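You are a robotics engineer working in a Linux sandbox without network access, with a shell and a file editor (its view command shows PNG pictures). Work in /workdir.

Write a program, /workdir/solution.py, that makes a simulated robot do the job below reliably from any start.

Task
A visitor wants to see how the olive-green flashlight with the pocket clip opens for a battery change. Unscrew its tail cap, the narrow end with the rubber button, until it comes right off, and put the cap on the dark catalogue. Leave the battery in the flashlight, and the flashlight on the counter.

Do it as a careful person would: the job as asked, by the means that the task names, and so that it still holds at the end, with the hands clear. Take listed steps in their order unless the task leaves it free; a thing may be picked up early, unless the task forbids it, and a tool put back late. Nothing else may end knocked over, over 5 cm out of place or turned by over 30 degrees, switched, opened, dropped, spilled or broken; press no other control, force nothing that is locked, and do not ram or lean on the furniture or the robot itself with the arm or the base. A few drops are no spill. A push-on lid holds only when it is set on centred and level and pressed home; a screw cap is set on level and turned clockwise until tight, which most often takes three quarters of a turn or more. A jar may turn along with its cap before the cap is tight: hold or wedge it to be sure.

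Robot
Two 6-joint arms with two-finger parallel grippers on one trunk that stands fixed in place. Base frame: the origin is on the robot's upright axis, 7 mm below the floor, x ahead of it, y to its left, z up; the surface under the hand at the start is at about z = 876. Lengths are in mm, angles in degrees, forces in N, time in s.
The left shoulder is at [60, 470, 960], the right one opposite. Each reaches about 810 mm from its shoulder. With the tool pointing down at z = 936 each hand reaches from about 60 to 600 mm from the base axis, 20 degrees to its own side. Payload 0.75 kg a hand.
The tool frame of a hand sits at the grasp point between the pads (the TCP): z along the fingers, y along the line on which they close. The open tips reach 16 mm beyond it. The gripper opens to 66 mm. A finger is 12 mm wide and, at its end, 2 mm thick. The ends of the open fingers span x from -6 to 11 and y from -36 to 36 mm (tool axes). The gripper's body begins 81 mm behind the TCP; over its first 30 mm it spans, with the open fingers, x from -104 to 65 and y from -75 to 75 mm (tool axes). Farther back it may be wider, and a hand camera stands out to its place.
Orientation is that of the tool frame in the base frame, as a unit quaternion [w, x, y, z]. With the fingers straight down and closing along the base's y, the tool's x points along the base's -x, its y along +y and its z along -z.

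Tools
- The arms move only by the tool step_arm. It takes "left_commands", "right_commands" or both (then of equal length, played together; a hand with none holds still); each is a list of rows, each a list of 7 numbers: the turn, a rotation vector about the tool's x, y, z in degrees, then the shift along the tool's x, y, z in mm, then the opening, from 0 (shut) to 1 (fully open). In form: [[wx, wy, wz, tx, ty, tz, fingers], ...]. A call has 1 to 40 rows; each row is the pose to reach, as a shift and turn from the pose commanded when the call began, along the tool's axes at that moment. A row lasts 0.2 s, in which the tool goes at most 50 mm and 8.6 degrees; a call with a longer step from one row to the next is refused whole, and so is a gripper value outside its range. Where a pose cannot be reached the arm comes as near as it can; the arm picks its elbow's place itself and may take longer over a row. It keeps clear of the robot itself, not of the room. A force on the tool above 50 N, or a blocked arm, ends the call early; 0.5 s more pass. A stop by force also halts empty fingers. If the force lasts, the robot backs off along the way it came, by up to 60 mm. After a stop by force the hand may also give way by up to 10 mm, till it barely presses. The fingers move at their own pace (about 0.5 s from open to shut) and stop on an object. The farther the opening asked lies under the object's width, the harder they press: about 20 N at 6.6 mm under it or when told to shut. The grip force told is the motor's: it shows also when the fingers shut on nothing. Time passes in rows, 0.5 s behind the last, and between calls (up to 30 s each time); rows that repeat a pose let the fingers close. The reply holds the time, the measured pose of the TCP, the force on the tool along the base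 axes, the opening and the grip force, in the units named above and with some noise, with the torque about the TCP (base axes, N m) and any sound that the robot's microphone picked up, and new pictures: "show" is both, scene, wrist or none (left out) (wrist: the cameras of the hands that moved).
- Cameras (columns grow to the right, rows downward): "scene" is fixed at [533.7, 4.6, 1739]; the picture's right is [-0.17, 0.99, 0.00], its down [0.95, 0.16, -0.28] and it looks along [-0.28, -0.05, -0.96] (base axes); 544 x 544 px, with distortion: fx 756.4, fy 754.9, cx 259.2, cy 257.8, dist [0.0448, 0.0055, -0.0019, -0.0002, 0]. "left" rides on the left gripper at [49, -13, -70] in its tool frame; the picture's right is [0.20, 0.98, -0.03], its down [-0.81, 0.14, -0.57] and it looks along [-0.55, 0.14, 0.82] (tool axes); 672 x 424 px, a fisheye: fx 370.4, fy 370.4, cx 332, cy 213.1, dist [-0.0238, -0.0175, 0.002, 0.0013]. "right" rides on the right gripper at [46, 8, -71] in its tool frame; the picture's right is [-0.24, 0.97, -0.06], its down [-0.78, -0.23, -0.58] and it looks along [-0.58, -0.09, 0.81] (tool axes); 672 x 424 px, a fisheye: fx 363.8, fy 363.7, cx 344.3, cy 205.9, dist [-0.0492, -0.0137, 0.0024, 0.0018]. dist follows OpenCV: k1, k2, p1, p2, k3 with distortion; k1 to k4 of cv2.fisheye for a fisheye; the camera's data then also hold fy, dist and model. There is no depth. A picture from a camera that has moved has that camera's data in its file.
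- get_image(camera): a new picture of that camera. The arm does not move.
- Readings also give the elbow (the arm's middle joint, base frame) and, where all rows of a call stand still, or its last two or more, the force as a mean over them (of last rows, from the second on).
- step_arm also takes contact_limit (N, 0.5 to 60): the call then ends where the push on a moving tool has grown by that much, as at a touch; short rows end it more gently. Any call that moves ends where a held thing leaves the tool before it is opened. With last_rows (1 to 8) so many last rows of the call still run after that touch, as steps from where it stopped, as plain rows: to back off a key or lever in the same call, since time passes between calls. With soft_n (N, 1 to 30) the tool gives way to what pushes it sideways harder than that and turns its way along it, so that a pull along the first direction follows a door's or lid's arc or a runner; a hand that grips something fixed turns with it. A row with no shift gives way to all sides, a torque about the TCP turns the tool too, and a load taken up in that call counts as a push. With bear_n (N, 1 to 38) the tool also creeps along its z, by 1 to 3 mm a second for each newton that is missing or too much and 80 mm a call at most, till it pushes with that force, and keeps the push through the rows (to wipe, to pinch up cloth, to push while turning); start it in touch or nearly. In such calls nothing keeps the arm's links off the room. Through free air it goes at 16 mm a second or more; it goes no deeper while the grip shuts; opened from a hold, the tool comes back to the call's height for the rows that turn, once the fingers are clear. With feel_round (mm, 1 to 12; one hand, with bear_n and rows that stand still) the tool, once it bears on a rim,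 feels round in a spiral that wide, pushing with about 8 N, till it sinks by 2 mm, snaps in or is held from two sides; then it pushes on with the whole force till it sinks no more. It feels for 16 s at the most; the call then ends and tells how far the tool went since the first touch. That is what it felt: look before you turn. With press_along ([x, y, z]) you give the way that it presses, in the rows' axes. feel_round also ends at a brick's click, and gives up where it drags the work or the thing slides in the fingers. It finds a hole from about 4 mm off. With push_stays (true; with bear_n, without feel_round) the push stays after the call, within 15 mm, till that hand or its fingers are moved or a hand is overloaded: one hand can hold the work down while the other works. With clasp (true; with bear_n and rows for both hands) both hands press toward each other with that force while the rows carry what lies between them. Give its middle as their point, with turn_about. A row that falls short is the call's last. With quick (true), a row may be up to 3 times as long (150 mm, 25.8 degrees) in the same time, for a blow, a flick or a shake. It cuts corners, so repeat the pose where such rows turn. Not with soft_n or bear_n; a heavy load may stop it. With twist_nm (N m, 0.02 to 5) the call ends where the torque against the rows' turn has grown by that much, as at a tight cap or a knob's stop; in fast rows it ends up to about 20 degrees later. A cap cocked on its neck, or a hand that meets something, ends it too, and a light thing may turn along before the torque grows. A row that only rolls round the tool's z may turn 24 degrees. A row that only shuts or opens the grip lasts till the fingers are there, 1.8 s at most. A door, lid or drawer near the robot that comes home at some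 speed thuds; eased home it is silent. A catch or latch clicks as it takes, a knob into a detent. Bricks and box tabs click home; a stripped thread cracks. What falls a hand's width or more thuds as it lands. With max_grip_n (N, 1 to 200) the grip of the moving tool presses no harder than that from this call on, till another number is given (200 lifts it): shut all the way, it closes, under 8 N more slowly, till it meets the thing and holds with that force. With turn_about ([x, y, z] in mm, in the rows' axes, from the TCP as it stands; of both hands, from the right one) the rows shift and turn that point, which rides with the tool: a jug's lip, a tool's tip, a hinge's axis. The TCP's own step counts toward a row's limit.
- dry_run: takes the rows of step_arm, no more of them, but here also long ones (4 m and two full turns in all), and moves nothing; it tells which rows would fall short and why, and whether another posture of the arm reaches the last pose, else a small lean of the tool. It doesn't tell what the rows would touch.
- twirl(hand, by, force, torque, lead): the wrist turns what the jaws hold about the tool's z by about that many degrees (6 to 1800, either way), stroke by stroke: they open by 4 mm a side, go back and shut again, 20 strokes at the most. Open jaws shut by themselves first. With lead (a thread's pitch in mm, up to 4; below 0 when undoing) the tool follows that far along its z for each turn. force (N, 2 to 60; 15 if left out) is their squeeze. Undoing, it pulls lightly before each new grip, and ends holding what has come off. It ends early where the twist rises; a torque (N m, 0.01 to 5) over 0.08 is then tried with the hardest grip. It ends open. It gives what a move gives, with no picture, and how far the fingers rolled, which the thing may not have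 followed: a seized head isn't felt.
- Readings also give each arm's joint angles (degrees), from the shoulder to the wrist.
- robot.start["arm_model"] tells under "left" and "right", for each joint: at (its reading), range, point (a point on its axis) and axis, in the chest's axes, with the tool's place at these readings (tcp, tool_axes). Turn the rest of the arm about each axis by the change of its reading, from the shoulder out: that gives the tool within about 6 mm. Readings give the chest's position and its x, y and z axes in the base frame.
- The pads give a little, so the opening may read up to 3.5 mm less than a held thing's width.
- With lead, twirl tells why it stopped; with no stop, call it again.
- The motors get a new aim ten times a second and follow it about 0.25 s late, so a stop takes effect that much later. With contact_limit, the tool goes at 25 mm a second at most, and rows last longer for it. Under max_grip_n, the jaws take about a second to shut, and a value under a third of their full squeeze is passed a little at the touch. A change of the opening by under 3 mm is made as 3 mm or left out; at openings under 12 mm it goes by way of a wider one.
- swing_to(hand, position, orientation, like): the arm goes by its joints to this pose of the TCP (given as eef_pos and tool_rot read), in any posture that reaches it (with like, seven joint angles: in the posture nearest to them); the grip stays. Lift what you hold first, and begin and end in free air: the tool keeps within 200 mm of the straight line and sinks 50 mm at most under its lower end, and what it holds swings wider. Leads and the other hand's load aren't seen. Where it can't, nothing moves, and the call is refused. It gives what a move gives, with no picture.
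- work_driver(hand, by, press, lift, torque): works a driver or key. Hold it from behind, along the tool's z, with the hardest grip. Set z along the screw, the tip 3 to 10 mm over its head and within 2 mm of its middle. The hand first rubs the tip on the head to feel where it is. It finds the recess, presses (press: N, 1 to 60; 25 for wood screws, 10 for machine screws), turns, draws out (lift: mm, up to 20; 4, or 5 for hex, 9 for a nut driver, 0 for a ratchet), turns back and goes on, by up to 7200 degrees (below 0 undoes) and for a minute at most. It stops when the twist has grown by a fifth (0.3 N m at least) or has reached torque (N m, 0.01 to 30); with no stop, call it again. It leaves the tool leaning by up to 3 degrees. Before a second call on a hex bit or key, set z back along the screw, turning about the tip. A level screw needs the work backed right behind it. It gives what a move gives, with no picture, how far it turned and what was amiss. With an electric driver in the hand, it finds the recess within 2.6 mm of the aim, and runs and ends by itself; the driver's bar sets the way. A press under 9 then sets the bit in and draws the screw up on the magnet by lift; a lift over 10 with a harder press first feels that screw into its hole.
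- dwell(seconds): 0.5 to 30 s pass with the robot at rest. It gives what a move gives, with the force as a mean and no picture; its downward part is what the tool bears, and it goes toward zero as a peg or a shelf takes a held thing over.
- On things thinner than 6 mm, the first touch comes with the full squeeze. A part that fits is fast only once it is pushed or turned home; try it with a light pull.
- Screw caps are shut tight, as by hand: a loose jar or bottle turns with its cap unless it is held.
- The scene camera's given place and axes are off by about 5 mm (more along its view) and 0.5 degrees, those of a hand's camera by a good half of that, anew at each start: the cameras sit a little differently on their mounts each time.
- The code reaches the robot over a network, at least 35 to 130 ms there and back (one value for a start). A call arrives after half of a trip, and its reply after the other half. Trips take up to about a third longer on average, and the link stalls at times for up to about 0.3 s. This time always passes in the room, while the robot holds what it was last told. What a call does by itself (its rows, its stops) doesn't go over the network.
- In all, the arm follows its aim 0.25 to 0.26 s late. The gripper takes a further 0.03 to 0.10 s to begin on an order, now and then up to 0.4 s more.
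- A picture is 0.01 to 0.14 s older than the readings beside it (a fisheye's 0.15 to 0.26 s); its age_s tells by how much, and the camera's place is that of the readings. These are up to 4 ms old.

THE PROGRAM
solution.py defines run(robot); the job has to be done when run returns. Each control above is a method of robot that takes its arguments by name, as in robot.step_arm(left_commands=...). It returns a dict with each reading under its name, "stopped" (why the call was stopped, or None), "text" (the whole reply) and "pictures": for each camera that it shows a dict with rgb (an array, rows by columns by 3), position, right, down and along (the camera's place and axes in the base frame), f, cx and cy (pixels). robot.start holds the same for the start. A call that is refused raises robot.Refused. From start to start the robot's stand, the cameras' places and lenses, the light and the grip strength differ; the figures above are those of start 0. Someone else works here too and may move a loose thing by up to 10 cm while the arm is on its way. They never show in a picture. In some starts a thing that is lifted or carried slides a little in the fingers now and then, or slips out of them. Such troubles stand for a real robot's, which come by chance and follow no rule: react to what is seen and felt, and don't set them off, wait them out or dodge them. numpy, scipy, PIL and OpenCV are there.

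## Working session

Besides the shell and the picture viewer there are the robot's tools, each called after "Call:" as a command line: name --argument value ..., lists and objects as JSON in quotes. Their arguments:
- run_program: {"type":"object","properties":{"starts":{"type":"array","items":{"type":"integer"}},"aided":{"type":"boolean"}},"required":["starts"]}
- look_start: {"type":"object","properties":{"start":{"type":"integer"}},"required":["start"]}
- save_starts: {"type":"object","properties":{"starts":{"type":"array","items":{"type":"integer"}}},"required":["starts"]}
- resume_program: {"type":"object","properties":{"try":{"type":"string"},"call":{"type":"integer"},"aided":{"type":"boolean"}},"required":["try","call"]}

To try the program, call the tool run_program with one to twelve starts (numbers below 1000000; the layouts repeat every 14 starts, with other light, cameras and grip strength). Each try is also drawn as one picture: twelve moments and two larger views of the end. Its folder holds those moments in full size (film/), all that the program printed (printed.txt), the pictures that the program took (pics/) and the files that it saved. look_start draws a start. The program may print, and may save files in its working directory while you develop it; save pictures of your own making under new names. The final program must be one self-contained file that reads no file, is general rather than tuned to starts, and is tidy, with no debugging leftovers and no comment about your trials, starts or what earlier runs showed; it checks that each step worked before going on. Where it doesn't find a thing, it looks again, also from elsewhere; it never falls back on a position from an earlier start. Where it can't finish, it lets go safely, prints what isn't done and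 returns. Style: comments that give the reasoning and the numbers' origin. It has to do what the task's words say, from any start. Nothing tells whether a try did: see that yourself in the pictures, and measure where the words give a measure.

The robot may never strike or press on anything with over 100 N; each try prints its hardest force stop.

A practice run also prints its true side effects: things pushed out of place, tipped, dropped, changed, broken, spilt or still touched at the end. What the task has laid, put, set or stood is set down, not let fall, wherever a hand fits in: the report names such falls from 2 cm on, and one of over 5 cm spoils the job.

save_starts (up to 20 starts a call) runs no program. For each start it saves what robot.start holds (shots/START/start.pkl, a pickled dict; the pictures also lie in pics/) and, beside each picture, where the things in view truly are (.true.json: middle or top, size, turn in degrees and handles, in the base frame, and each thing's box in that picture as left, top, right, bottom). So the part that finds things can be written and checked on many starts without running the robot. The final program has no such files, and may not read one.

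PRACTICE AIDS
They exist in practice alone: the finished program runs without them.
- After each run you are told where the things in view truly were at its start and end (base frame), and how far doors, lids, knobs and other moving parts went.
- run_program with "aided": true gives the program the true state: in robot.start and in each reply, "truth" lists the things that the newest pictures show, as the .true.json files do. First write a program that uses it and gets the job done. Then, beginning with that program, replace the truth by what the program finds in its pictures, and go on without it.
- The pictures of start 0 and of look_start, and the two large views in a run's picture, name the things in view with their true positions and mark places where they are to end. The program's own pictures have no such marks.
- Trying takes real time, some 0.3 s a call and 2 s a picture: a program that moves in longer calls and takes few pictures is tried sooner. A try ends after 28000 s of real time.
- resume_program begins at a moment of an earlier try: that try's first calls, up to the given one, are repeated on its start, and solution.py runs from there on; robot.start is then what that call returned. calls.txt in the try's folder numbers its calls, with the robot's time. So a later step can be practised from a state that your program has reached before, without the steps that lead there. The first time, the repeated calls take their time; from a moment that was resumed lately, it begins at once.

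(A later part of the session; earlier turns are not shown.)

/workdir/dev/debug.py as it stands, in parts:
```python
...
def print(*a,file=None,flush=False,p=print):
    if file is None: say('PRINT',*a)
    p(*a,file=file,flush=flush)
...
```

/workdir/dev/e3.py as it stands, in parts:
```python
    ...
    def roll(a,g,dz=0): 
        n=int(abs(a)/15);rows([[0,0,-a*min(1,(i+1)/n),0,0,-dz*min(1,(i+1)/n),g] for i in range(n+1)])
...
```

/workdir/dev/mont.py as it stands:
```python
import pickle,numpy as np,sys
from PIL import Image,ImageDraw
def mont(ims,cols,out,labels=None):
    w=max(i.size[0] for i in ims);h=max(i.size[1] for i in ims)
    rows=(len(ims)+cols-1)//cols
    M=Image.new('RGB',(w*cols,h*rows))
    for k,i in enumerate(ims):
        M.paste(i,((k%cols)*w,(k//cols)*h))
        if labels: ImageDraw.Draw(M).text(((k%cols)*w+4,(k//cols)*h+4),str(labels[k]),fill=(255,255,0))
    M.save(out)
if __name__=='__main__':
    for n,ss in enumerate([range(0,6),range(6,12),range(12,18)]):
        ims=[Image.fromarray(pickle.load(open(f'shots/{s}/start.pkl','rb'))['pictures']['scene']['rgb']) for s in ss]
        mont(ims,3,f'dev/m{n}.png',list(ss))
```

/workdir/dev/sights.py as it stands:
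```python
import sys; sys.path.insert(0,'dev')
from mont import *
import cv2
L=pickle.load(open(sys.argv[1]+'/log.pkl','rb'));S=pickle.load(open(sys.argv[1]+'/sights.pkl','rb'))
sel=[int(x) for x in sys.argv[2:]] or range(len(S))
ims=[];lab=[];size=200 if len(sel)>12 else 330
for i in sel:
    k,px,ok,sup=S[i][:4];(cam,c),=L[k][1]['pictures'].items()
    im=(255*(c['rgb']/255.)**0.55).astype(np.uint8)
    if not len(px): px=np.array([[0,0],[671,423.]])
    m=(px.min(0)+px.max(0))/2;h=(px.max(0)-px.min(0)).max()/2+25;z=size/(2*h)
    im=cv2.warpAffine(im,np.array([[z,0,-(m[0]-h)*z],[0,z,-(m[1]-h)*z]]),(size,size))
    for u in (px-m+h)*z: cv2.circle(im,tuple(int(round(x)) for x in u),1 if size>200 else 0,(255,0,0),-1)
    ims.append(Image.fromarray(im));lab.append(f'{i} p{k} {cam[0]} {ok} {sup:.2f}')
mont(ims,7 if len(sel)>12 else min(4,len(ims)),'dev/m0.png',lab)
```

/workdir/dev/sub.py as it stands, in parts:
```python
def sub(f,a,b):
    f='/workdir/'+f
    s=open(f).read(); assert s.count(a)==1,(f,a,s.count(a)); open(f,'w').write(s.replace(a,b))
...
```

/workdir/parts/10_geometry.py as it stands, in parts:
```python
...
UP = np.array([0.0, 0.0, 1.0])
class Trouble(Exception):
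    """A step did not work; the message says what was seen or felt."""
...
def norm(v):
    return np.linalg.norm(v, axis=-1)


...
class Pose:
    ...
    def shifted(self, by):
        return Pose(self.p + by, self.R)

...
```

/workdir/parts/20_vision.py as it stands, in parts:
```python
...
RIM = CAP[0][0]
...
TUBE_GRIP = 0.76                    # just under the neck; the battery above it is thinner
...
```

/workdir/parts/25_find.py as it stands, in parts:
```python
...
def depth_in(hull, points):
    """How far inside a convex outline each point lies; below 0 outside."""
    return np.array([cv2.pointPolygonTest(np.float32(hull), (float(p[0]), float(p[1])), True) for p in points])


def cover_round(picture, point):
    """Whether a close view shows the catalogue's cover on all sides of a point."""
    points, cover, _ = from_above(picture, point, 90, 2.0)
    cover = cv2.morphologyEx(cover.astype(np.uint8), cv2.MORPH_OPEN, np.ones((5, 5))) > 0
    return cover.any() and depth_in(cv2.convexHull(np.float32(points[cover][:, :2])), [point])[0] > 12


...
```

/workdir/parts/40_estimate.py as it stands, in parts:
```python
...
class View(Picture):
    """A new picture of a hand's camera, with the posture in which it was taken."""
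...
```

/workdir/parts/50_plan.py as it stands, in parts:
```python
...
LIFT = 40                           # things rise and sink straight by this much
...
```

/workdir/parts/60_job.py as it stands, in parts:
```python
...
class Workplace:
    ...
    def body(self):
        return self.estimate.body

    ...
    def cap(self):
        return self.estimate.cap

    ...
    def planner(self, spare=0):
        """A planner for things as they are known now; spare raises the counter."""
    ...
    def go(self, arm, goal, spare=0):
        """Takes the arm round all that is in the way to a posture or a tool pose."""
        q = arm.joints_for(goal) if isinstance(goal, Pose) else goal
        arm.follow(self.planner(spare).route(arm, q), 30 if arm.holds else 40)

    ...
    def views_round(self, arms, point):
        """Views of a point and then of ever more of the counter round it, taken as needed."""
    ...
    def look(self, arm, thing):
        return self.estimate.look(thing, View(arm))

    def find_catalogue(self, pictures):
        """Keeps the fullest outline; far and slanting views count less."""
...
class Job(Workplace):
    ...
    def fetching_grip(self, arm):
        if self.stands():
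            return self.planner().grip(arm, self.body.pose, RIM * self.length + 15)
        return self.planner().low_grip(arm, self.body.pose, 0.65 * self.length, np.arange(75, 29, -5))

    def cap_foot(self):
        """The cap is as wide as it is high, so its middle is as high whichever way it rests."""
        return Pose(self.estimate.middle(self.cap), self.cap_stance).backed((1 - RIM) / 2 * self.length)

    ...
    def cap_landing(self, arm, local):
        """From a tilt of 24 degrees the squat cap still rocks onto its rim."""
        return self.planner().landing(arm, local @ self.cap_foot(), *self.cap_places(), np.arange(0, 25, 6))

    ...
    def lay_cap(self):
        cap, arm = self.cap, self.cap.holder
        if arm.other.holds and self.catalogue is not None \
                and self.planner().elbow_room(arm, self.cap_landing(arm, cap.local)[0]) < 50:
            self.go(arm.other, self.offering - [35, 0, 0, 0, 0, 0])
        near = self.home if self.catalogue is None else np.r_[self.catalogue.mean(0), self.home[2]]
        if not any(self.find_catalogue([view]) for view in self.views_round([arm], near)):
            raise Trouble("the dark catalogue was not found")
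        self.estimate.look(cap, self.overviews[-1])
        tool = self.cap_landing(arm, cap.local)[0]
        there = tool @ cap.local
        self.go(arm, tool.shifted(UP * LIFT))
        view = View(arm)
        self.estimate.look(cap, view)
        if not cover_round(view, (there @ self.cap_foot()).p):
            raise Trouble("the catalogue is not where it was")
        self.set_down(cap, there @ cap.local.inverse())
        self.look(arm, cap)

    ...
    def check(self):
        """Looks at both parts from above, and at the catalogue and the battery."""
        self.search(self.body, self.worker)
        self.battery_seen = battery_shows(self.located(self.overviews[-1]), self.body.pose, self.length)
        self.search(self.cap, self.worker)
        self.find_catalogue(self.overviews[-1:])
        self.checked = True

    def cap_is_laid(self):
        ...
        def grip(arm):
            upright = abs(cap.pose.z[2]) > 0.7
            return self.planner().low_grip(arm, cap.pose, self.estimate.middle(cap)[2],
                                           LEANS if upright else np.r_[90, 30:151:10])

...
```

```bash
cd /workdir && cat dev/debug.py && cat dev/sum.sh && ls -d runs/025* && cat runs/025*1012*/dbg.txt | cut -c1-220 | head -120
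```

```text
# ======== dev only
import pickle,time,traceback
np.set_printoptions(linewidth=200,formatter={'float':lambda x:f'{round(float(x),1)+0:g}'})
DBG=dict(log=[],out=open('dbg.txt','w'),truth=[],clock=0,n=0,sights=[],t0=time.time())
def say(*a): print(f"[{DBG['n']} {DBG['clock']:.0f}s]",*a,file=DBG['out'],flush=True)
class Spy:
    def __init__(s,r): s.r=r;s.start=r.start;s.Refused=r.Refused
    def __getattr__(s,n):
        def f(**k):
            DBG['n']+=1
            d=getattr(s.r,n)(**k)
            DBG['clock']=d.get('clock',DBG['clock'])
            if n=='get_image':
                DBG['log'].append((str(DBG['n']),d,None));DBG['truth']=d.get('truth',[])
            elif d['stopped'] or 'sound' in d['text'] or 'short' in d['text']: say('!!',n,d['stopped'],[l for l in d['text'].split('\n') if not l.startswith(('left_','right_','chest','clock'))])
            return d
        return f
def tru(name,near=None):
    c=[t for t in DBG['truth'] if t['name']==name]
    if near is not None: c=[t for t in c if norm(np.array(t['centre'])-near)<160]
    return c[0] if c else None
def wrap(cls,name,after=None,before=None):
    f=getattr(cls,name)
    def g(self,*a,**k):
        if before: before(self,*a,**k)
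        r=f(self,*a,**k)
        if after: after(self,r,*a,**k)
        return r
    setattr(cls,name,g)
def _sight(s,r,picture,guess,doubt,length,profile): DBG.setdefault('fits',[]).append((s,guess,doubt))
wrap(Sighting,'__init__',_sight)
def _take(e,r,thing,s,**k):
    if r: DBG['taken']=s
wrap(Estimate,'take_in',_take)
def _see0(e,thing,view): DBG['guess']=thing.pose;DBG['fits']=[];DBG['taken']=None
def _see(e,r,thing,view):
    fits=DBG['fits'];s=DBG['taken'] or fits[0][0];t=tru('slim clip flashlight' if thing is e.body else 'tail cap',thing.pose.at(e.middle(thing)))
    c=thing.pose.at(UP*e.length*(0.412 if thing is e.body else 0.913))
    say(f"  see#{len(DBG['sights'])} {view.arm.side[0]} {thing.name[:3]} {'ok' if r else 'NO'}{[f[0] for f in fits].index(s)} {s.support:.2f}/{s.cover:.2f} inn",displacement(DBG['guess'],s.middle,s.pose).round(),f'L {e.length:.1f} tilt {angle_between(thing.pose.z,UP):.0f}',*(('err',(c-t['centre']).round(),t['tilt']) if t else ()))
    pts,n=outline(s.picture,s.pose,s.length,s.profile)
    g,d=fits[0][1:]
    DBG['sights'].append(([i for i,l in enumerate(DBG['log']) if any(c is view.data for c in l[1]['pictures'].values())][0],s.picture.project(s.pose.at(pts)) if len(pts) else np.zeros((0,2)),bool(r),s.support,
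       dict(cam=(view.pose.p,view.pose.R),guess=(g.p,g.R),doubt=d,length=s.length,profile=[k for k in ('WHOLE','OPEN','CAP') if globals()[k] is s.profile][0],casts=list(view.arm.camera.casts),fit=(s.pose.p,s.pose.R),own=thing.holder is view.arm,held=thing.holder is not None)))
wrap(Estimate,'look',_see,_see0)
wrap(Workplace,'notice',lambda j,r,t,*a,**k: say('  notice',t.name,r,j.estimate.centre(t).round(),t.pose.z))
def _cr(*a,f=cover_round):
    r=f(*a);say('  cover_round',r,len(DBG['log'])-1,a[1]);return r
cover_round=_cr
def print(*a,file=None,flush=False,p=print):
    if file is None: say('PRINT',*a)
    p(*a,file=file,flush=flush)
wrap(Arm,'settle',lambda a,r,q,*x,**k: say('  settle',a.side[0],(a.tool.inverse()@a.tool_at(q)).p,'q',a.joints.round()))
wrap(Arm,'fingers',lambda a,r,w: say('  fingers',a.side[0],round(w),'->',a.width,'F',a.force))
wrap(Arm,'creep',lambda a,r,s: say('  creep',a.tool.p,a.force,a.width))
wrap(Job,'go',lambda j,r,a,*x,**k: say(' go',a.side[0],a.tool.p.round(),'q',a.joints.round()))
wrap(Planner,'grip',lambda p,r,a,*x,**k: say(' grip',a.side[0],f'cost {r[1]:.1f} lean {angle_between(r[0].z,-UP):.0f} az {bearing(r[0].R[:,1]):.0f}'))
wrap(Planner,'landing',lambda p,r,a,*x,**k: say(' landing',a.side[0],r[0].p.round(),f'cost {r[1]:.1f} lean {angle_between(r[0].z,-UP):.0f}'))
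wrap(Planner,'meeting',lambda p,r,*x,**k: say(' meeting',r[0].p.round(),f'tilt {angle_between(r[0].z,UP):.0f} lean {angle_between(r[1].z,-UP):.0f}'))
for _n in 'survey confirm fetch pass_on unscrew lay_cap take_back stand set_down recover fetch_cap check search withdraw'.split():
    if hasattr(Job,_n): wrap(Job,_n,None,lambda j,*a,_n=_n,**k: say(_n.upper()))
_run=run
def run(robot):
    try: _run(Spy(robot))
    except Exception: say(traceback.format_exc());print('EXC',traceback.format_exc()[-200:])
    finally:
        say('real',round(time.time()-DBG['t0']),'cpu',round(time.process_time()))
        pickle.dump(DBG['log'],open('log.pkl','wb'));pickle.dump(DBG['sights'],open('sights.pkl','wb'))
#!/bin/bash
# short digest of the runs given
for d in "$@"; do echo "== $d $(tail -1 $d/dbg.txt)"; grep -E 'PRINT|!!| NO[0-9]| ok[12]|notice .* False|cover_round False|Error| 0\.[0-3][0-9]/' $d/dbg.txt | cut -c1-200 | head -${N:-14}; done
runs/025_start1000
runs/025_start1001
runs/025_start1002
runs/025_start1003
runs/025_start1004
runs/025_start1005
runs/025_start1006
runs/025_start1007
runs/025_start1008
runs/025_start1009
runs/025_start1011
runs/025_start1012
[2 2s] SURVEY
[21 33s] CONFIRM
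[21 33s]  landing l [508 583 1045] cost 1.5 lean 0
[21 33s]  grip l cost 0.3 lean 15 az 135
[21 33s]  landing r [463 533 1043] cost 1953.8 lean 24
[21 33s]  grip r cost 3462.5 lean 70 az 165
[22 40s]  go l [357 606 1284] q [-10 -19 75 -24 88 155]
[23 40s]   see#0 l fla ok0 0.70/0.79 inn [2 6 -12 -1 1] L 139.3 tilt 0 err [-10 -12 17] 0
[23 40s]   notice flashlight True [411 749 1087] [0 0 1]
[23 40s] FETCH
[23 40s] SEARCH
[24 43s]  go l [379 661 1207] q [-19 -18 91 -24 71 157]
[25 43s]   see#1 l fla ok0 0.80/0.81 inn [5 4 -7 0 0] L 144.1 tilt 0 err [3 -5 2] 0
[25 43s]   notice flashlight True [424 756 1072] [0 0 1]
[25 43s]  landing l [508 583 1026] cost 1.4 lean 0
[25 43s]  grip l cost 0.2 lean 15 az 128
[25 43s]  landing r [477 533 1025] cost 1914.6 lean 24
[25 43s]  grip r cost 3593.3 lean 70 az 165
[25 43s]  grip l cost 0.2 lean 15 az 128
[26 45s]   fingers l 66 -> 66.0 F [0.4 -2.6 6.8]
[27 51s]  go l [412 747 1192] q [-38 16 44 0 106 -1]
[29 54s]   see#2 l fla ok0 0.88/0.77 inn [2 5 2 -1 0] L 146.1 tilt 0 err [6 1 1] 0
[31 58s]   see#3 l fla ok0 0.82/0.79 inn [2 0 -1 0 0] L 145.4 tilt 0 err [6 0 2] 0
[33 62s]   see#4 l fla ok0 0.59/0.72 inn [-1 -1 -1 1 0] L 146.3 tilt 0 err [6 0 0] 0
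[37 68s]   settle l [-0.8 0.7 1.8] q [-39 14 54 0 97 -1]
[38 68s]   see#5 l fla ok0 0.53/0.68 inn [0 0 -1 0 0] L 146.5 tilt 0 err [5 0 0] 0
[39 70s]   settle l [-0.6 0.7 -0.5] q [-39 14 60 0 91 -1]
[40 72s]   fingers l 0 -> 25.7 F [6.1 5.5 3.2]
[42 74s]   see#6 l fla ok1 0.43/0.61 inn [0 -1 -20 3 -4] L 147.9 tilt 5 err [5 1 13] 0
[42 74s] PASS_ON
[42 74s]  meeting [325 107 1113] tilt 35 lean 85
[43 82s]  go l [280 187 1236] q [58 -15 79 -11 83 101]
[44 82s]   see#7 l fla ok1 0.84/0.72 inn [2 -6 -9 -4 6] L 147.8 tilt 37 err [1 -1 3] 36
[45 90s]  go r [317 34 1190] q [53 21 49 31 72 -51]
[47 91s]   see#8 r fla ok1 0.58/0.71 inn [-4 -1 5 -1 -5] L 147.5 tilt 37 err [-2 -4 6] 35
[49 95s]   settle r [0 0.5 0.1] q [55 25 46 30 70 -50]
[50 95s]   see#9 r fla ok0 0.65/0.65 inn [1 -3 0 2 0] L 147.5 tilt 37 err [0 -4 4] 35
[51 97s]   settle r [-1.5 -1 -1.1] q [57 30 44 30 67 -50]
[52 97s]   see#10 r fla ok0 0.46/0.58 inn [3 0 0 2 0] L 147.2 tilt 37 err [3 -3 4] 35
[53 99s]   settle r [-0.7 -0.5 -1.6] q [58 35 38 30 66 -50]
[54 101s]   fingers r 0 -> 30.2 F [-14.8 -24.5 -8.5]
[56 104s]   fingers l 44 -> 43.7 F [3 -3.5 8.6]
[58 109s]   fingers l 66 -> 65.7 F [-1.7 1.8 -5.1]
[59 109s]   see#11 l fla ok0 0.90/0.76 inn [1 2 -2 2 -1] L 147.3 tilt 36 err [7 0 3] 35
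[59 109s] UNSCREW
[60 117s]  go l [270 216 1275] q [42 -17 72 14 90 -145]
[62 124s]   see#12 l fla ok0 0.95/0.89 inn [4 2 -3 1 -2] L 147.3 tilt 36 err [7 2 2] 36
[64 129s]   see#13 l fla ok0 0.80/0.63 inn [1 0 -2 1 -1] L 147.3 tilt 36 err [8 2 2] 36
[66 134s]   see#14 l fla ok0 0.89/0.84 inn [0 0 -1 0 0] L 147.3 tilt 36 err [8 2 2] 36
[67 136s]   settle l [-0.6 -1.2 1.2] q [46 -16 79 10 83 -143]
[68 136s]   see#15 l fla ok0 0.91/0.85 inn [1 0 -2 0 0] L 147.5 tilt 36 err [8 2 2] 36
[69 138s]   settle l [0.2 0.3 -1.1] q [47 -15 83 9 77 -143]
[70 140s]   fingers l 0 -> 25.4 F [1.5 1.3 7.1]
[75 157s]   fingers l 44 -> 44.2 F [1.6 0.7 2.5]
[77 165s]   see#16 l fla ok0 0.80/0.79 inn [0 0 0 0 -1] L 147.5 tilt 36 err [8 2 2] 37
[80 170s]   settle l [-0.8 -0.9 0] q [48 -16 84 8 76 -143]
[81 171s]   fingers l 0 -> 25.0 F [-4.1 4.2 -2.2]
[86 186s]   fingers l 44 -> 44.3 F [-0.9 1.9 -6.6]
[88 194s]   see#17 l fla ok0 0.82/0.76 inn [0 0 0 0 -1] L 147.5 tilt 36 err [9 2 2] 37
[90 197s]   settle l [-0.4 -0.1 -1] q [48 -16 84 8 76 -142]
[91 199s]   fingers l 0 -> 25.6 F [-4.5 3.7 0.3]
[93 209s]  landing l [540 585 1022] cost 1.6 lean 0
[96 213s]   see#18 l fla ok0 0.75/0.87 inn [0 0 -1 -1 0] L 147.7 tilt 37 err [8 1 2] 37
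[96 213s] LAY_CAP
[96 213s]  landing l [540 585 1022] cost 1.6 lean 0
[97 219s]  go l [523 552 1135] q [-7 8 69 -7 81 108]
[99 224s]  go l [372 508 1398] q [-7 -15 50 0 90 0]
[100 227s]  go l [416 536 1245] q [-5 2 52 -11 111 -2]
[101 227s]   see#19 l cap ok0 0.69/0.56 inn [5 1 -3 -2 -6] L 146.9 tilt 15 err [4 2 3] 12
[101 227s]  landing l [535 656 1023] cost 1.2 lean 4
[102 231s]  go l [536 656 1062] q [-22 32 42 1 102 -17]
[103 231s]   see#20 l cap ok0 0.71/0.66 inn [2 1 -1 0 -2] L 146.9 tilt 1 err [4 3 3] 4
[103 231s]   cover_round True 30 [538.2 656 1004.4]
[103 231s] SET_DOWN
[106 236s]   settle l [0.1 1.8 -0.7] q [-22 29 51 2 96 -17]
[108 239s]   creep [534 656.1 1031.1] [26 10 6.8] 25.2
[109 240s]   creep [533.8 656.1 1029.3] [25.4 9.8 6.3] 25.2
[110 241s]   creep [533.6 655.9 1026.6] [25.6 9 6.2] 25.2
[111 242s]   creep [534 656.2 1024.8] [24.9 9.9 7.9] 25.2
[112 243s]   creep [534 656.2 1024.8] [24.1 8.7 8.3] 25.2
[113 244s]   creep [533.7 656.1 1024.7] [24.6 9 8] 25.2
[115 247s]   fingers l 44 -> 44.2 F [-7.3 -2.8 -5.7]
[117 252s]   fingers l 66 -> 66.0 F [-2.1 -0.5 -1.4]
[118 252s]   see#21 l cap ok0 0.91/0.82 inn [1 0 0 0 -1] L 146.9 tilt 1 err [5 3 3] 0
[118 252s] TAKE_BACK
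[118 252s]  grip l cost 0.2 lean 10 az 128
[119 257s]  go l [265 194 1254] q [57 -15 74 -6 89 122]
[121 259s]   see#22 l fla ok0 0.86/0.80 inn [1 0 -4 0 -1] L 146.8 tilt 38 err [6 1 3] 38
[122 261s]   settle l [0.7 -0.1 1.2] q [56 -14 81 -5 81 123]
[123 261s]   see#23 l fla ok0 0.81/0.89 inn [1 0 -2 0 0] L 146.9 tilt 38 err [7 1 3] 38
[125 265s]   settle l [-0.5 -0.3 -0.8] q [55 -12 84 -5 76 123]
[126 266s]   fingers l 0 -> 26.7 F [0.8 -0.9 9.3]
[128 269s]   fingers r 44 -> 44.3 F [-8.2 -12.8 -6]
[130 273s]   fingers r 66 -> 66.0 F [15.1 22.5 9.9]
[131 273s]   see#24 r fla ok0 0.62/0.44 inn [-4 -5 -2 -3 3] L 147.0 tilt 39 err [4 -1 4] 39
[132 273s]   see#25 l fla ok0 0.81/0.91 inn [1 0 0 1 -2] L 147.1 tilt 39 err [4 -1 4] 39
[132 273s] STAND
[133 278s]  go r [347 -365 1402] q [20 -16 50 1 90 0]
[133 278s]  landing l [427 761 1106] cost 0.3 lean 12
[134 284s]  go l [429 761 1142] q [-35 21 46 -7 104 32]
[135 284s]   see#26 l fla ok1 0.79/0.80 inn [0 2 -11 2 -1] L 147.2 tilt 2 err [7 -2 5] 3
[135 284s] SET_DOWN
[136 286s]   settle l [-0.4 -0.1 -0.4] q [-36 21 45 -6 105 32]
[138 289s]   creep [429.6 762.4 1119.5] [21.9 14.7 12] 26.7
[139 290s]   creep [429.1 762 1119.3] [22 13.7 14] 26.7
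[140 291s]   creep [428.5 761.5 1119.8] [19.4 14.1 14.2] 26.7
[142 294s]   fingers l 44 -> 43.6 F [1.3 0.7 1.6]
[144 299s]   fingers l 66 -> 65.7 F [-8.5 -6.3 -9.4]
[145 299s]   see#27 l fla ok0 0.79/0.83 inn [-2 2 -2 -1 0] L 147.1 tilt 1 err [8 -2 5] 0
[145 299s] CHECK
[145 299s] SEARCH
[146 302s]  go l [378 712 1214] q [-38 6 52 0 106 18]
[147 302s]   see#28 l fla ok0 0.70/0.73 inn [-1 -3 2 1 -1] L 147.2 tilt 1 err [9 -1 5] 0
[147 302s]   notice flashlight True [427 763 1069] [0 0 1]
[147 302s] SEARCH
[148 306s]  go l [470 614 1158] q [-15 6 66 -9 90 -9]
[149 306s]   see#29 l cap ok0 0.70/0.67 inn [1 -2 2 0 1] L 147.3 tilt 1 err [8 -1 6] 0
[149 306s]   notice cap True [541 652 1022] [0 0 1]
[149 306s] WITHDRAW
[150 309s]  go l [358 550 1402] q [-15 -16 50 0 90 0]
```

```bash
cd /workdir && cat > dev/t_slide.py <<'E'
import pickle,sys,numpy as np
from scipy.spatial.transform import Rotation as Ro
np.set_printoptions(suppress=True,precision=0,linewidth=200)
log=pickle.load(open(sys.argv[1]+'/log.pkl','rb'))
for n,d,_ in log:
    t=[t for t in d.get('truth',[]) if t['name']=='slim clip flashlight']
    if not t: continue
    t=t[0]
    out=[]
    for s in ('left','right'):
        if s+'_eef_pos' not in d: continue
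        R=Ro.from_quat(np.roll(d[s+'_tool_rot'],-1)).as_matrix();p=np.array(d[s+'_eef_pos'])
        l=R.T@(np.array(t['centre'])-p)
        if np.linalg.norm(l)<130: out+=[s[0],p,l,d[s+'_width']]
    if out: print(n,t['centre'],t['tilt'],*out)
E
python dev/t_slide.py runs/025_start1012
```

```text
(no output)
```

```bash
cd /workdir && python dev/sights.py runs/025_start1012 5 6 7 8 25 26 && echo ok
```

```text
ok
```

View /workdir/dev/m0.png

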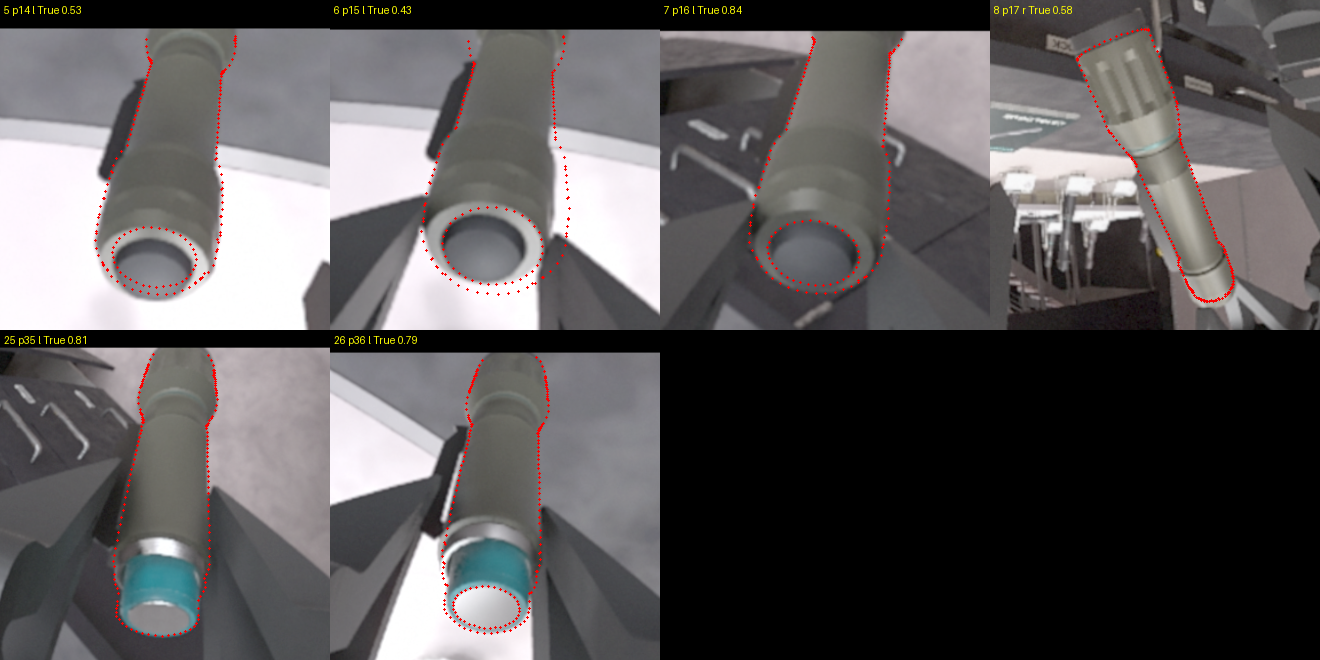

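```bash
cd /workdir && python - <<'E'
import pickle
log=pickle.load(open('runs/025_start1012/log.pkl','rb'))
n,d,_=log[15]
print(n,d.keys()); print(d['text'][:300]); print([t for t in d['truth'] if 'flash' in t['name'] or 'cap' in t['name']])
print({k:v for k,v in list(d['pictures'].values())[0].items() if k!='rgb'})
E
```

```text
42 dict_keys(['stopped', 'text', 'taken', 'truth', 'pictures'])
taken
[{'name': 'slim clip flashlight', 'centre': [422.0, 760.0, 1062.0], 'size': [32.0, 32.0, 123.0], 'yaw': 61.0, 'tilt': 0, 'foot_top_z': [1000.0, 1124.0]}, {'name': 'finch flashlight tail switch', 'centre': [423.0, 760.0, 1152.0], 'handles': [[423.0, 760.0, 1154.0]], 'moves': 'slides', 'axis': [-0.01, 0.0, -1.0], 'now': -0.0, 'shut_open': [0.0, 3.0]}, {'name': 'tail cap', 'centre': [423.0, 760.0, 1137.0], 'size': [27.0, 27.0, 26.0], 'yaw': 60.0, 'tilt': 0, 'foot_top_z': [1124.0, 1150.0]}, {'name': 'finch flashlight pocket clip', 'centre': [435.0, 753.0, 1092.0], 'moves': 'turns', 'axis': [-0.49, -0.87, 0.0], 'pivot': [435.0, 754.0, 1119.0], 'now': -0.0, 'shut_open': [0.0, 6.0]}, {'name': 'slim fluted flashlight', 'centre': [653.0, 1007.0, 1095.0], 'size': [30.0, 30.0, 116.0], 'yaw': -41.0, 'tilt': 21, 'foot_top_z': [1036.0, 1155.0]}, {'name': 'tail cap', 'centre': [670.0, 1026.0, 1162.0], 'size': [27.0, 27.0, 26.0], 'yaw': -41.0, 'tilt': 21, 'foot_top_z': [1145.0, 1179.0]}, {'name': 'long flashlight', 'centre': [534.0, 1141.0, 1137.0], 'size': [41.0, 41.0, 201.0], 'yaw': -43.0, 'tilt': 18, 'foot_top_z': [1035.0, 1239.0]}, {'name': 'slim finned flashlight', 'centre': [812.0, 889.0, 1112.0], 'size': [30.0, 30.0, 151.0], 'yaw': -40.0, 'tilt': 21, 'foot_top_z': [1036.0, 1188.0]}, {'name': 'tail cap', 'centre': [559.0, 1168.0, 1245.0], 'size': [33.0, 33.0, 26.0], 'yaw': -43.0, 'tilt':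 18, 'foot_top_z': [1228.0, 1263.0]}, {'name': 'tail cap', 'centre': [832.0, 913.0, 1196.0], 'size': [27.0, 27.0, 26.0], 'yaw': -40.0, 'tilt': 21, 'foot_top_z': [1179.0, 1212.0]}]
{'position': array([ 378.9,  708.7, 1224.2]), 'right': array([-0.824 ,  0.564 , -0.0544]), 'down': array([0.3177, 0.5395, 0.7797]), 'along': array([ 0.4691,  0.6252, -0.6238]), 'f': 390.2, 'cx': 343.7, 'cy': 212.6, 'fy': 390.1, 'dist': array([-0.0629, -0.0258,  0.0026,  0.0007]), 'model': 'fisheye', 'age_s': 0.183}
```

```bash
cd /workdir && cat dev/sub.py && python - <<'E'
exec(open('dev/sub.py').read())
J='parts/60_job.py'
sub(J,"self.planner().grip(arm, self.body.pose, RIM * self.length + 15)","self.planner().grip(arm, self.body.pose, TUBE_GRIP * self.length)")
sub(J,'''        near = self.home if self.catalogue is None else np.r_[self.catalogue.mean(0), self.home[2]]
        if not any(self.find_catalogue([view]) for view in self.views_round([arm], near)):
            raise Trouble("the dark catalogue was not found")
        self.estimate.look(cap, self.overviews[-1])
        tool = self.cap_landing(arm, cap.local)[0]
        there = tool @ cap.local
        self.go(arm, tool.shifted(UP * LIFT))
        view = View(arm)
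        self.estimate.look(cap, view)
        if not cover_round(view, (there @ self.cap_foot()).p):
            raise Trouble("the catalogue is not where it was")
''','''        # If the cover doesn't show under the hand, the catalogue is sought anew.
        # If it then still doesn't show, that is put down to glare on its gloss.
        for _ in range(2):
            near = self.home if self.catalogue is None else np.r_[self.catalogue.mean(0), self.home[2]]
            if not any(self.find_catalogue([view]) for view in self.views_round([arm], near)):
                raise Trouble("the dark catalogue was not found")
            self.estimate.look(cap, self.overviews[-1])
            tool = self.cap_landing(arm, cap.local)[0]
            there = tool @ cap.local
            self.go(arm, tool.shifted(UP * LIFT))
            view = View(arm)
            self.estimate.look(cap, view)
            if cover_round(view, (there @ self.cap_foot()).p):
                break
''')
sub(J,'''        self.find_catalogue(self.overviews[-1:])
        self.checked = True
''','''        # Glare may hide part of the cover; only cover beyond the old outline shows a move.
        before = self.catalogue
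        if self.find_catalogue(self.overviews[-1:]) and before is not None \\
                and depth_in(before, self.catalogue).min() > -15:
            self.catalogue = before
        self.checked = True
''')
E
cat dev/build.sh; export OMP_NUM_THREADS=1; nproc; for s in 0 1 2 3 4 5 9 10 11 12; do (timeout 500 python dev/mock.py $s > /tmp/mock_$s.txt 2>&1 &) ; done; sleep 5; sed -n 1,200p dev/mock.py | cut -c1-220
```

```text
def sub(f,a,b):
    f='/workdir/'+f
    s=open(f).read(); assert s.count(a)==1,(f,a,s.count(a)); open(f,'w').write(s.replace(a,b))
def between(f,a,b,new):
    "replace from marker a up to (not including) marker b"
    f='/workdir/'+f
    s=open(f).read(); assert s.count(a)==1,(f,a,s.count(a)); i=s.index(a); k=s.index(b,i+1) if b else len(s); open(f,'w').write(s[:i]+new+s[k:])
#!/bin/bash
cd /workdir; cat parts/*.py dev/debug.py > solution.py; python3 -c "import ast;ast.parse(open('solution.py').read())"; python3 -m pyflakes <(cat parts/*.py) 2>/dev/null
1
"""Kinematic mock: exercises planning and control flow with stubbed vision.  mock.py START[:event@call]..."""
import sys,glob,pickle,time,os
os.chdir('/tmp')
for _f in sorted(glob.glob('/workdir/parts/*.py')): exec(compile(open(_f).read(),_f,'exec'))
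np.set_printoptions(linewidth=200,formatter={'float':lambda x:f'{round(float(x))+0:g}'})
W=pickle.load(open('/workdir/dev/worlds.pkl','rb'));USUAL_LAG[:]=0
class Mock:
    class Refused(Exception): pass
    def __init__(s,n,event=None):
        s.start=pickle.load(open(f'/workdir/shots/{n}/start.pkl','rb'));w=W[n];s.n=0;s.event=event
        b=w['slim clip flashlight'];s.L=b['size'][2]/0.825;s.z=b['foot_top_z'][0]
        s.pose={'flashlight':Pose([*b['centre'][:2],s.z])};s.pose['cap']=s.pose['flashlight'];s.turned=0;s.off=False
        c=w['bound catalogue'];s.cat=(np.array([[1,1,0],[-1,1,0],[-1,-1,0],[1,-1,0]])*c['size']/2@rot_z(c['yaw']).T+c['centre'])[:,:2]
        s.bottles=[np.array(x) for x in w.get('b',[])]
        s.tool={a:Pose(s.start[a+'_eef_pos'],Rotation.from_quat(np.roll(s.start[a+'_tool_rot'],-1)).as_matrix()) for a in('left','right')}
        s.width={a:66 for a in s.tool};s.held={a:None for a in s.tool}
    def reply(s):
        d=dict(stopped=None)
        for a,t in s.tool.items(): d.update({a+'_eef_pos':t.p,a+'_tool_rot':np.roll(Rotation.from_matrix(t.R).as_quat(),1),a+'_width':s.width[a],a+'_wrist_force':[0,0,0]})
        return d
    def swing_to(s,**k): return s.reply()
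    def drop(s,a,lying):
        name=s.held[a][0];s.held[a]=None;s.width[a]=0;rnd=np.random.default_rng(s.n);h=0.91 if name=='cap' and s.off else 0.5
        c=s.pose[name].at(UP*h*s.L);c[2]=s.z+12;c[:2]+=rnd.normal(size=2)*25
        p=Pose(c,rot_z(rnd.uniform(0,360))@rot_y(90*lying))@Pose(-UP*h*s.L)
        for k in ([name] if s.off else s.pose): s.pose[k]=p
        print('   ** drop',name,c,p.z*100)
    def step_arm(s,**k):
        (a,rows),=k.items();a=a.split('_')[0];rows=np.array(rows);s.n+=1
        P=Pose(rows[:,3:6],turn(rows[:,:3]));R=np.r_[[np.eye(3)],P.R]
        assert norm(turn_vector(R[:-1].swapaxes(1,2)@R[1:])).max()<8.6 and norm(np.diff(np.r_[[[0,0,0]],P.p],axis=0)).max()<50
        new=s.tool[a]@P.pick(-1);o='left' if a=='right' else 'right'
        if rows[-1,6]>0: s.width[a]=rows[-1,6]*66;s.held[a]=None
        elif s.width[a]>35:
            s.width[a]=0
            for name in('cap','flashlight'):
                q=s.pose[name].inverse().at(new.p)
                if norm(q[:2])<16 and (0.83*s.L<q[2]<s.L+12 if name=='cap' else 0<q[2]<0.83*s.L): s.held[a]=name,new.inverse()@s.pose[name];s.width[a]=23;break
        elif s.held[a]:
            name,local=s.held[a];p=new@local
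            if s.held[o] and not s.off:
                s.turned+=np.abs(turn_vector(R[:-1].swapaxes(1,2)@R[1:])[:,2]).sum()
                if s.turned<780: new=Pose(s.tool[a].p,new.R)
                else: s.off=True
            else:
                low=min(p.at(UP*h*s.L)[2] for h in((0.826,1) if name=='cap' and s.off else (0,0.8)))-12*norm(p.z[:2])
                floor=s.z+9*(depth_in(s.cat,[new.p])[0]>0)
                new=new.shifted(UP*max(floor-low,0))
                for k in ([name] if s.off else s.pose): s.pose[k]=new@local
        s.tool[a]=new
        if s.event and s.held[a] and STEP[0]==s.event and not (s.held[o] and not s.off): s.event=None;s.drop(a,True)
        return s.reply()
STEP=[None]
def setup(m):
    global bottle_places,catalogue_outline,cover_round,battery_shows,spot
    class S: support=cover=quality=0.5
    def vinit(v,arm): v.arm,v.reading=arm,arm.reading;v.mount=Pose(CAMERA);v.pose=arm.tool@v.mount
    View.__init__=vinit;Picture.__init__=lambda p,c:setattr(p,'pose',Pose([500,0,1700]))
    bottle_places=lambda *a:m.bottles
    catalogue_outline=lambda *a:m.cat
    cover_round=lambda v,p:depth_in(m.cat,[p])[0]>12
    battery_shows=lambda *a:True
    def spot(p,L,profile,levels,lying=False):
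        s=S();s.pose=m.pose['cap' if profile is CAP else 'flashlight'];s.picture=p;return [s]
    def look(e,thing,view):
        e.x[e.LENGTH]=m.L;t=m.pose[thing.name]
        return norm(t.at(e.middle(thing))-e.centre(thing))<20
    Estimate.look=look;Estimate.take_in=lambda *a,**k:True
def wrap(cls,name,after=None,before=None):
    f=getattr(cls,name)
    def g(self,*a,**k):
        if before: before(self,*a,**k)
        r=f(self,*a,**k)
        if after: after(self,r,*a,**k)
        return r
    setattr(cls,name,g)
def _b(n): STEP[0]=n;print(n.upper(),end=' ')
for _n in 'fetch pass_on unscrew lay_cap take_back stand recover fetch_cap check'.split(): wrap(Job,_n,None,lambda j,*a,_n=_n,**k:_b(_n))
V='-v' in sys.argv
wrap(Planner,'_best_grip',lambda p,r,a,pose,*x: (V or 6<r[1]<40) and print(f'[grip {a.side[0]} {r[1]:.1f} lean {angle_between(r[0].z,-UP):.0f} back {norm(r[0].p[:2]):.0f}]',end=' '))
wrap(Planner,'landing',lambda p,r,a,*x,**k: (V or STEP[0] in('lay_cap','stand','unscrew')) and print(f'[land {a.side[0]} {r[1]:.1f} lean {angle_between(r[0].z,-UP):.0f}]',end=' '))
wrap(Planner,'meeting',lambda p,r,*x: print('[meet',r[0].p,f'tilt {angle_between(r[0].z,UP):.0f}]',end=' '))
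def _route(p,r,a,g):
    gap=p.gaps(p.balls(a,r),p.others(a)).min()
    if gap<15: print(f'<gap {gap:.0f}>',end=' ')
wrap(Planner,'route',_route)
if __name__=='__main__':
  for arg in sys.argv[1:]:
    if arg[0]=='-': continue
    n,_,ev=arg.partition(':');m=Mock(int(n),ev or None);setup(m);t=time.time();print('==',arg,end=' ');STEP[0]=None
    run(m);print('   calls',m.n,f'{time.time()-t:.0f}s cap depth',depth_in(m.cat,[m.pose['cap'].at(UP*.9*m.L)]),'body',m.pose['flashlight'].p,m.pose['flashlight'].z*100)
```

```bash
cd /workdir && while pgrep -f dev/mock.py >/dev/null; do sleep 5; done; cat /tmp/mock_*.txt | cut -c1-420
```

```text
== 0 FETCH PASS_ON [meet [396 -102 1006] tilt 21] UNSCREW [land r 1.2 lean 0] LAY_CAP [land r 1.2 lean 0] [land r 1.2 lean 0] TAKE_BACK STAND [land r 0.2 lean 20] CHECK Done.
   calls 107 60s cap depth [66] body [489 -45 882] [0 0 100]
== 1 FETCH PASS_ON [meet [419 -69 997] tilt 22] UNSCREW [land r 1.8 lean 0] LAY_CAP [land r 1.7 lean 0] [land r 1.3 lean 0] TAKE_BACK STAND [land r 1.2 lean 55] CHECK Done.
   calls 109 58s cap depth [66] body [576 28 872] [0 0 100]
== 10 FETCH PASS_ON [meet [418 -44 989] tilt 22] UNSCREW [land r 1.7 lean 0] LAY_CAP [land r 1.6 lean 0] [land r 1.2 lean 0] TAKE_BACK STAND [land r 0.6 lean 45] CHECK Done.
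   calls 106 52s cap depth [69] body [497 46 879] [0 0 100]
== 11 FETCH PASS_ON [meet [411 -75 1025] tilt 25] UNSCREW [land r 1.6 lean 0] LAY_CAP [land r 1.6 lean 0] [land r 1.4 lean 0] TAKE_BACK STAND [land r 0.7 lean 50] CHECK Done.
   calls 107 58s cap depth [69] body [565 4 906] [-1 0 100]
== 12 FETCH [grip l 6.3 lean 55 back 0] PASS_ON [meet [406 -89 1028] tilt 24] UNSCREW [land r 1.2 lean 0] LAY_CAP [land r 1.2 lean 0] [land r 1.2 lean 0] TAKE_BACK STAND [land r 0.4 lean 30] CHECK Done.
   calls 107 58s cap depth [62] body [545 -66 903] [0 0 100]
== 2 FETCH PASS_ON [meet [284 141 1082] tilt 31] UNSCREW [land l 1.4 lean 0] LAY_CAP [land l 1.4 lean 0] [land l 1.2 lean 0] TAKE_BACK STAND [land l 0.4 lean 0] CHECK Done.
   calls 104 53s cap depth [74] body [118 835 970] [0 0 100]
== 3 FETCH PASS_ON [meet [351 76 1104] tilt 34] UNSCREW [land l 189.1 lean 24] LAY_CAP [land l 41.7 lean 50] [land l 31.4 lean 50] TAKE_BACK STAND [land l 1.4 lean 45] CHECK Done.
   calls 119 60s cap depth [68] body [594 117 992] [0 0 100]
== 4 FETCH PASS_ON [meet [316 111 1111] tilt 35] UNSCREW [land l 1.3 lean 0] LAY_CAP [land l 1.3 lean 0] [land l 1.1 lean 0] TAKE_BACK STAND [land l 0.2 lean 10] CHECK Done.
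   calls 103 54s cap depth [76] body [420 760 999] [0 0 100]
== 5 FETCH PASS_ON [meet [329 -118 1109] tilt 34] UNSCREW [land r 1.6 lean 0] LAY_CAP [land r 1.6 lean 0] [land r 1.3 lean 0] TAKE_BACK STAND [land r 0.4 lean 10] <gap 12> CHECK Done.
   calls 105 58s cap depth [71] body [147 -841 995] [0 0 100]
== 9 FETCH PASS_ON [meet [332 -104 1113] tilt 35] UNSCREW [land r 1.4 lean 0] LAY_CAP [land r 1.4 lean 0] [land r 1.2 lean 0] TAKE_BACK STAND [land r 0.2 lean 15] CHECK Done.
   calls 102 54s cap depth [80] body [541 -502 1000] [0 0 100]
```

```bash
cd /workdir && dev/build.sh
```

```text
(no output)
```

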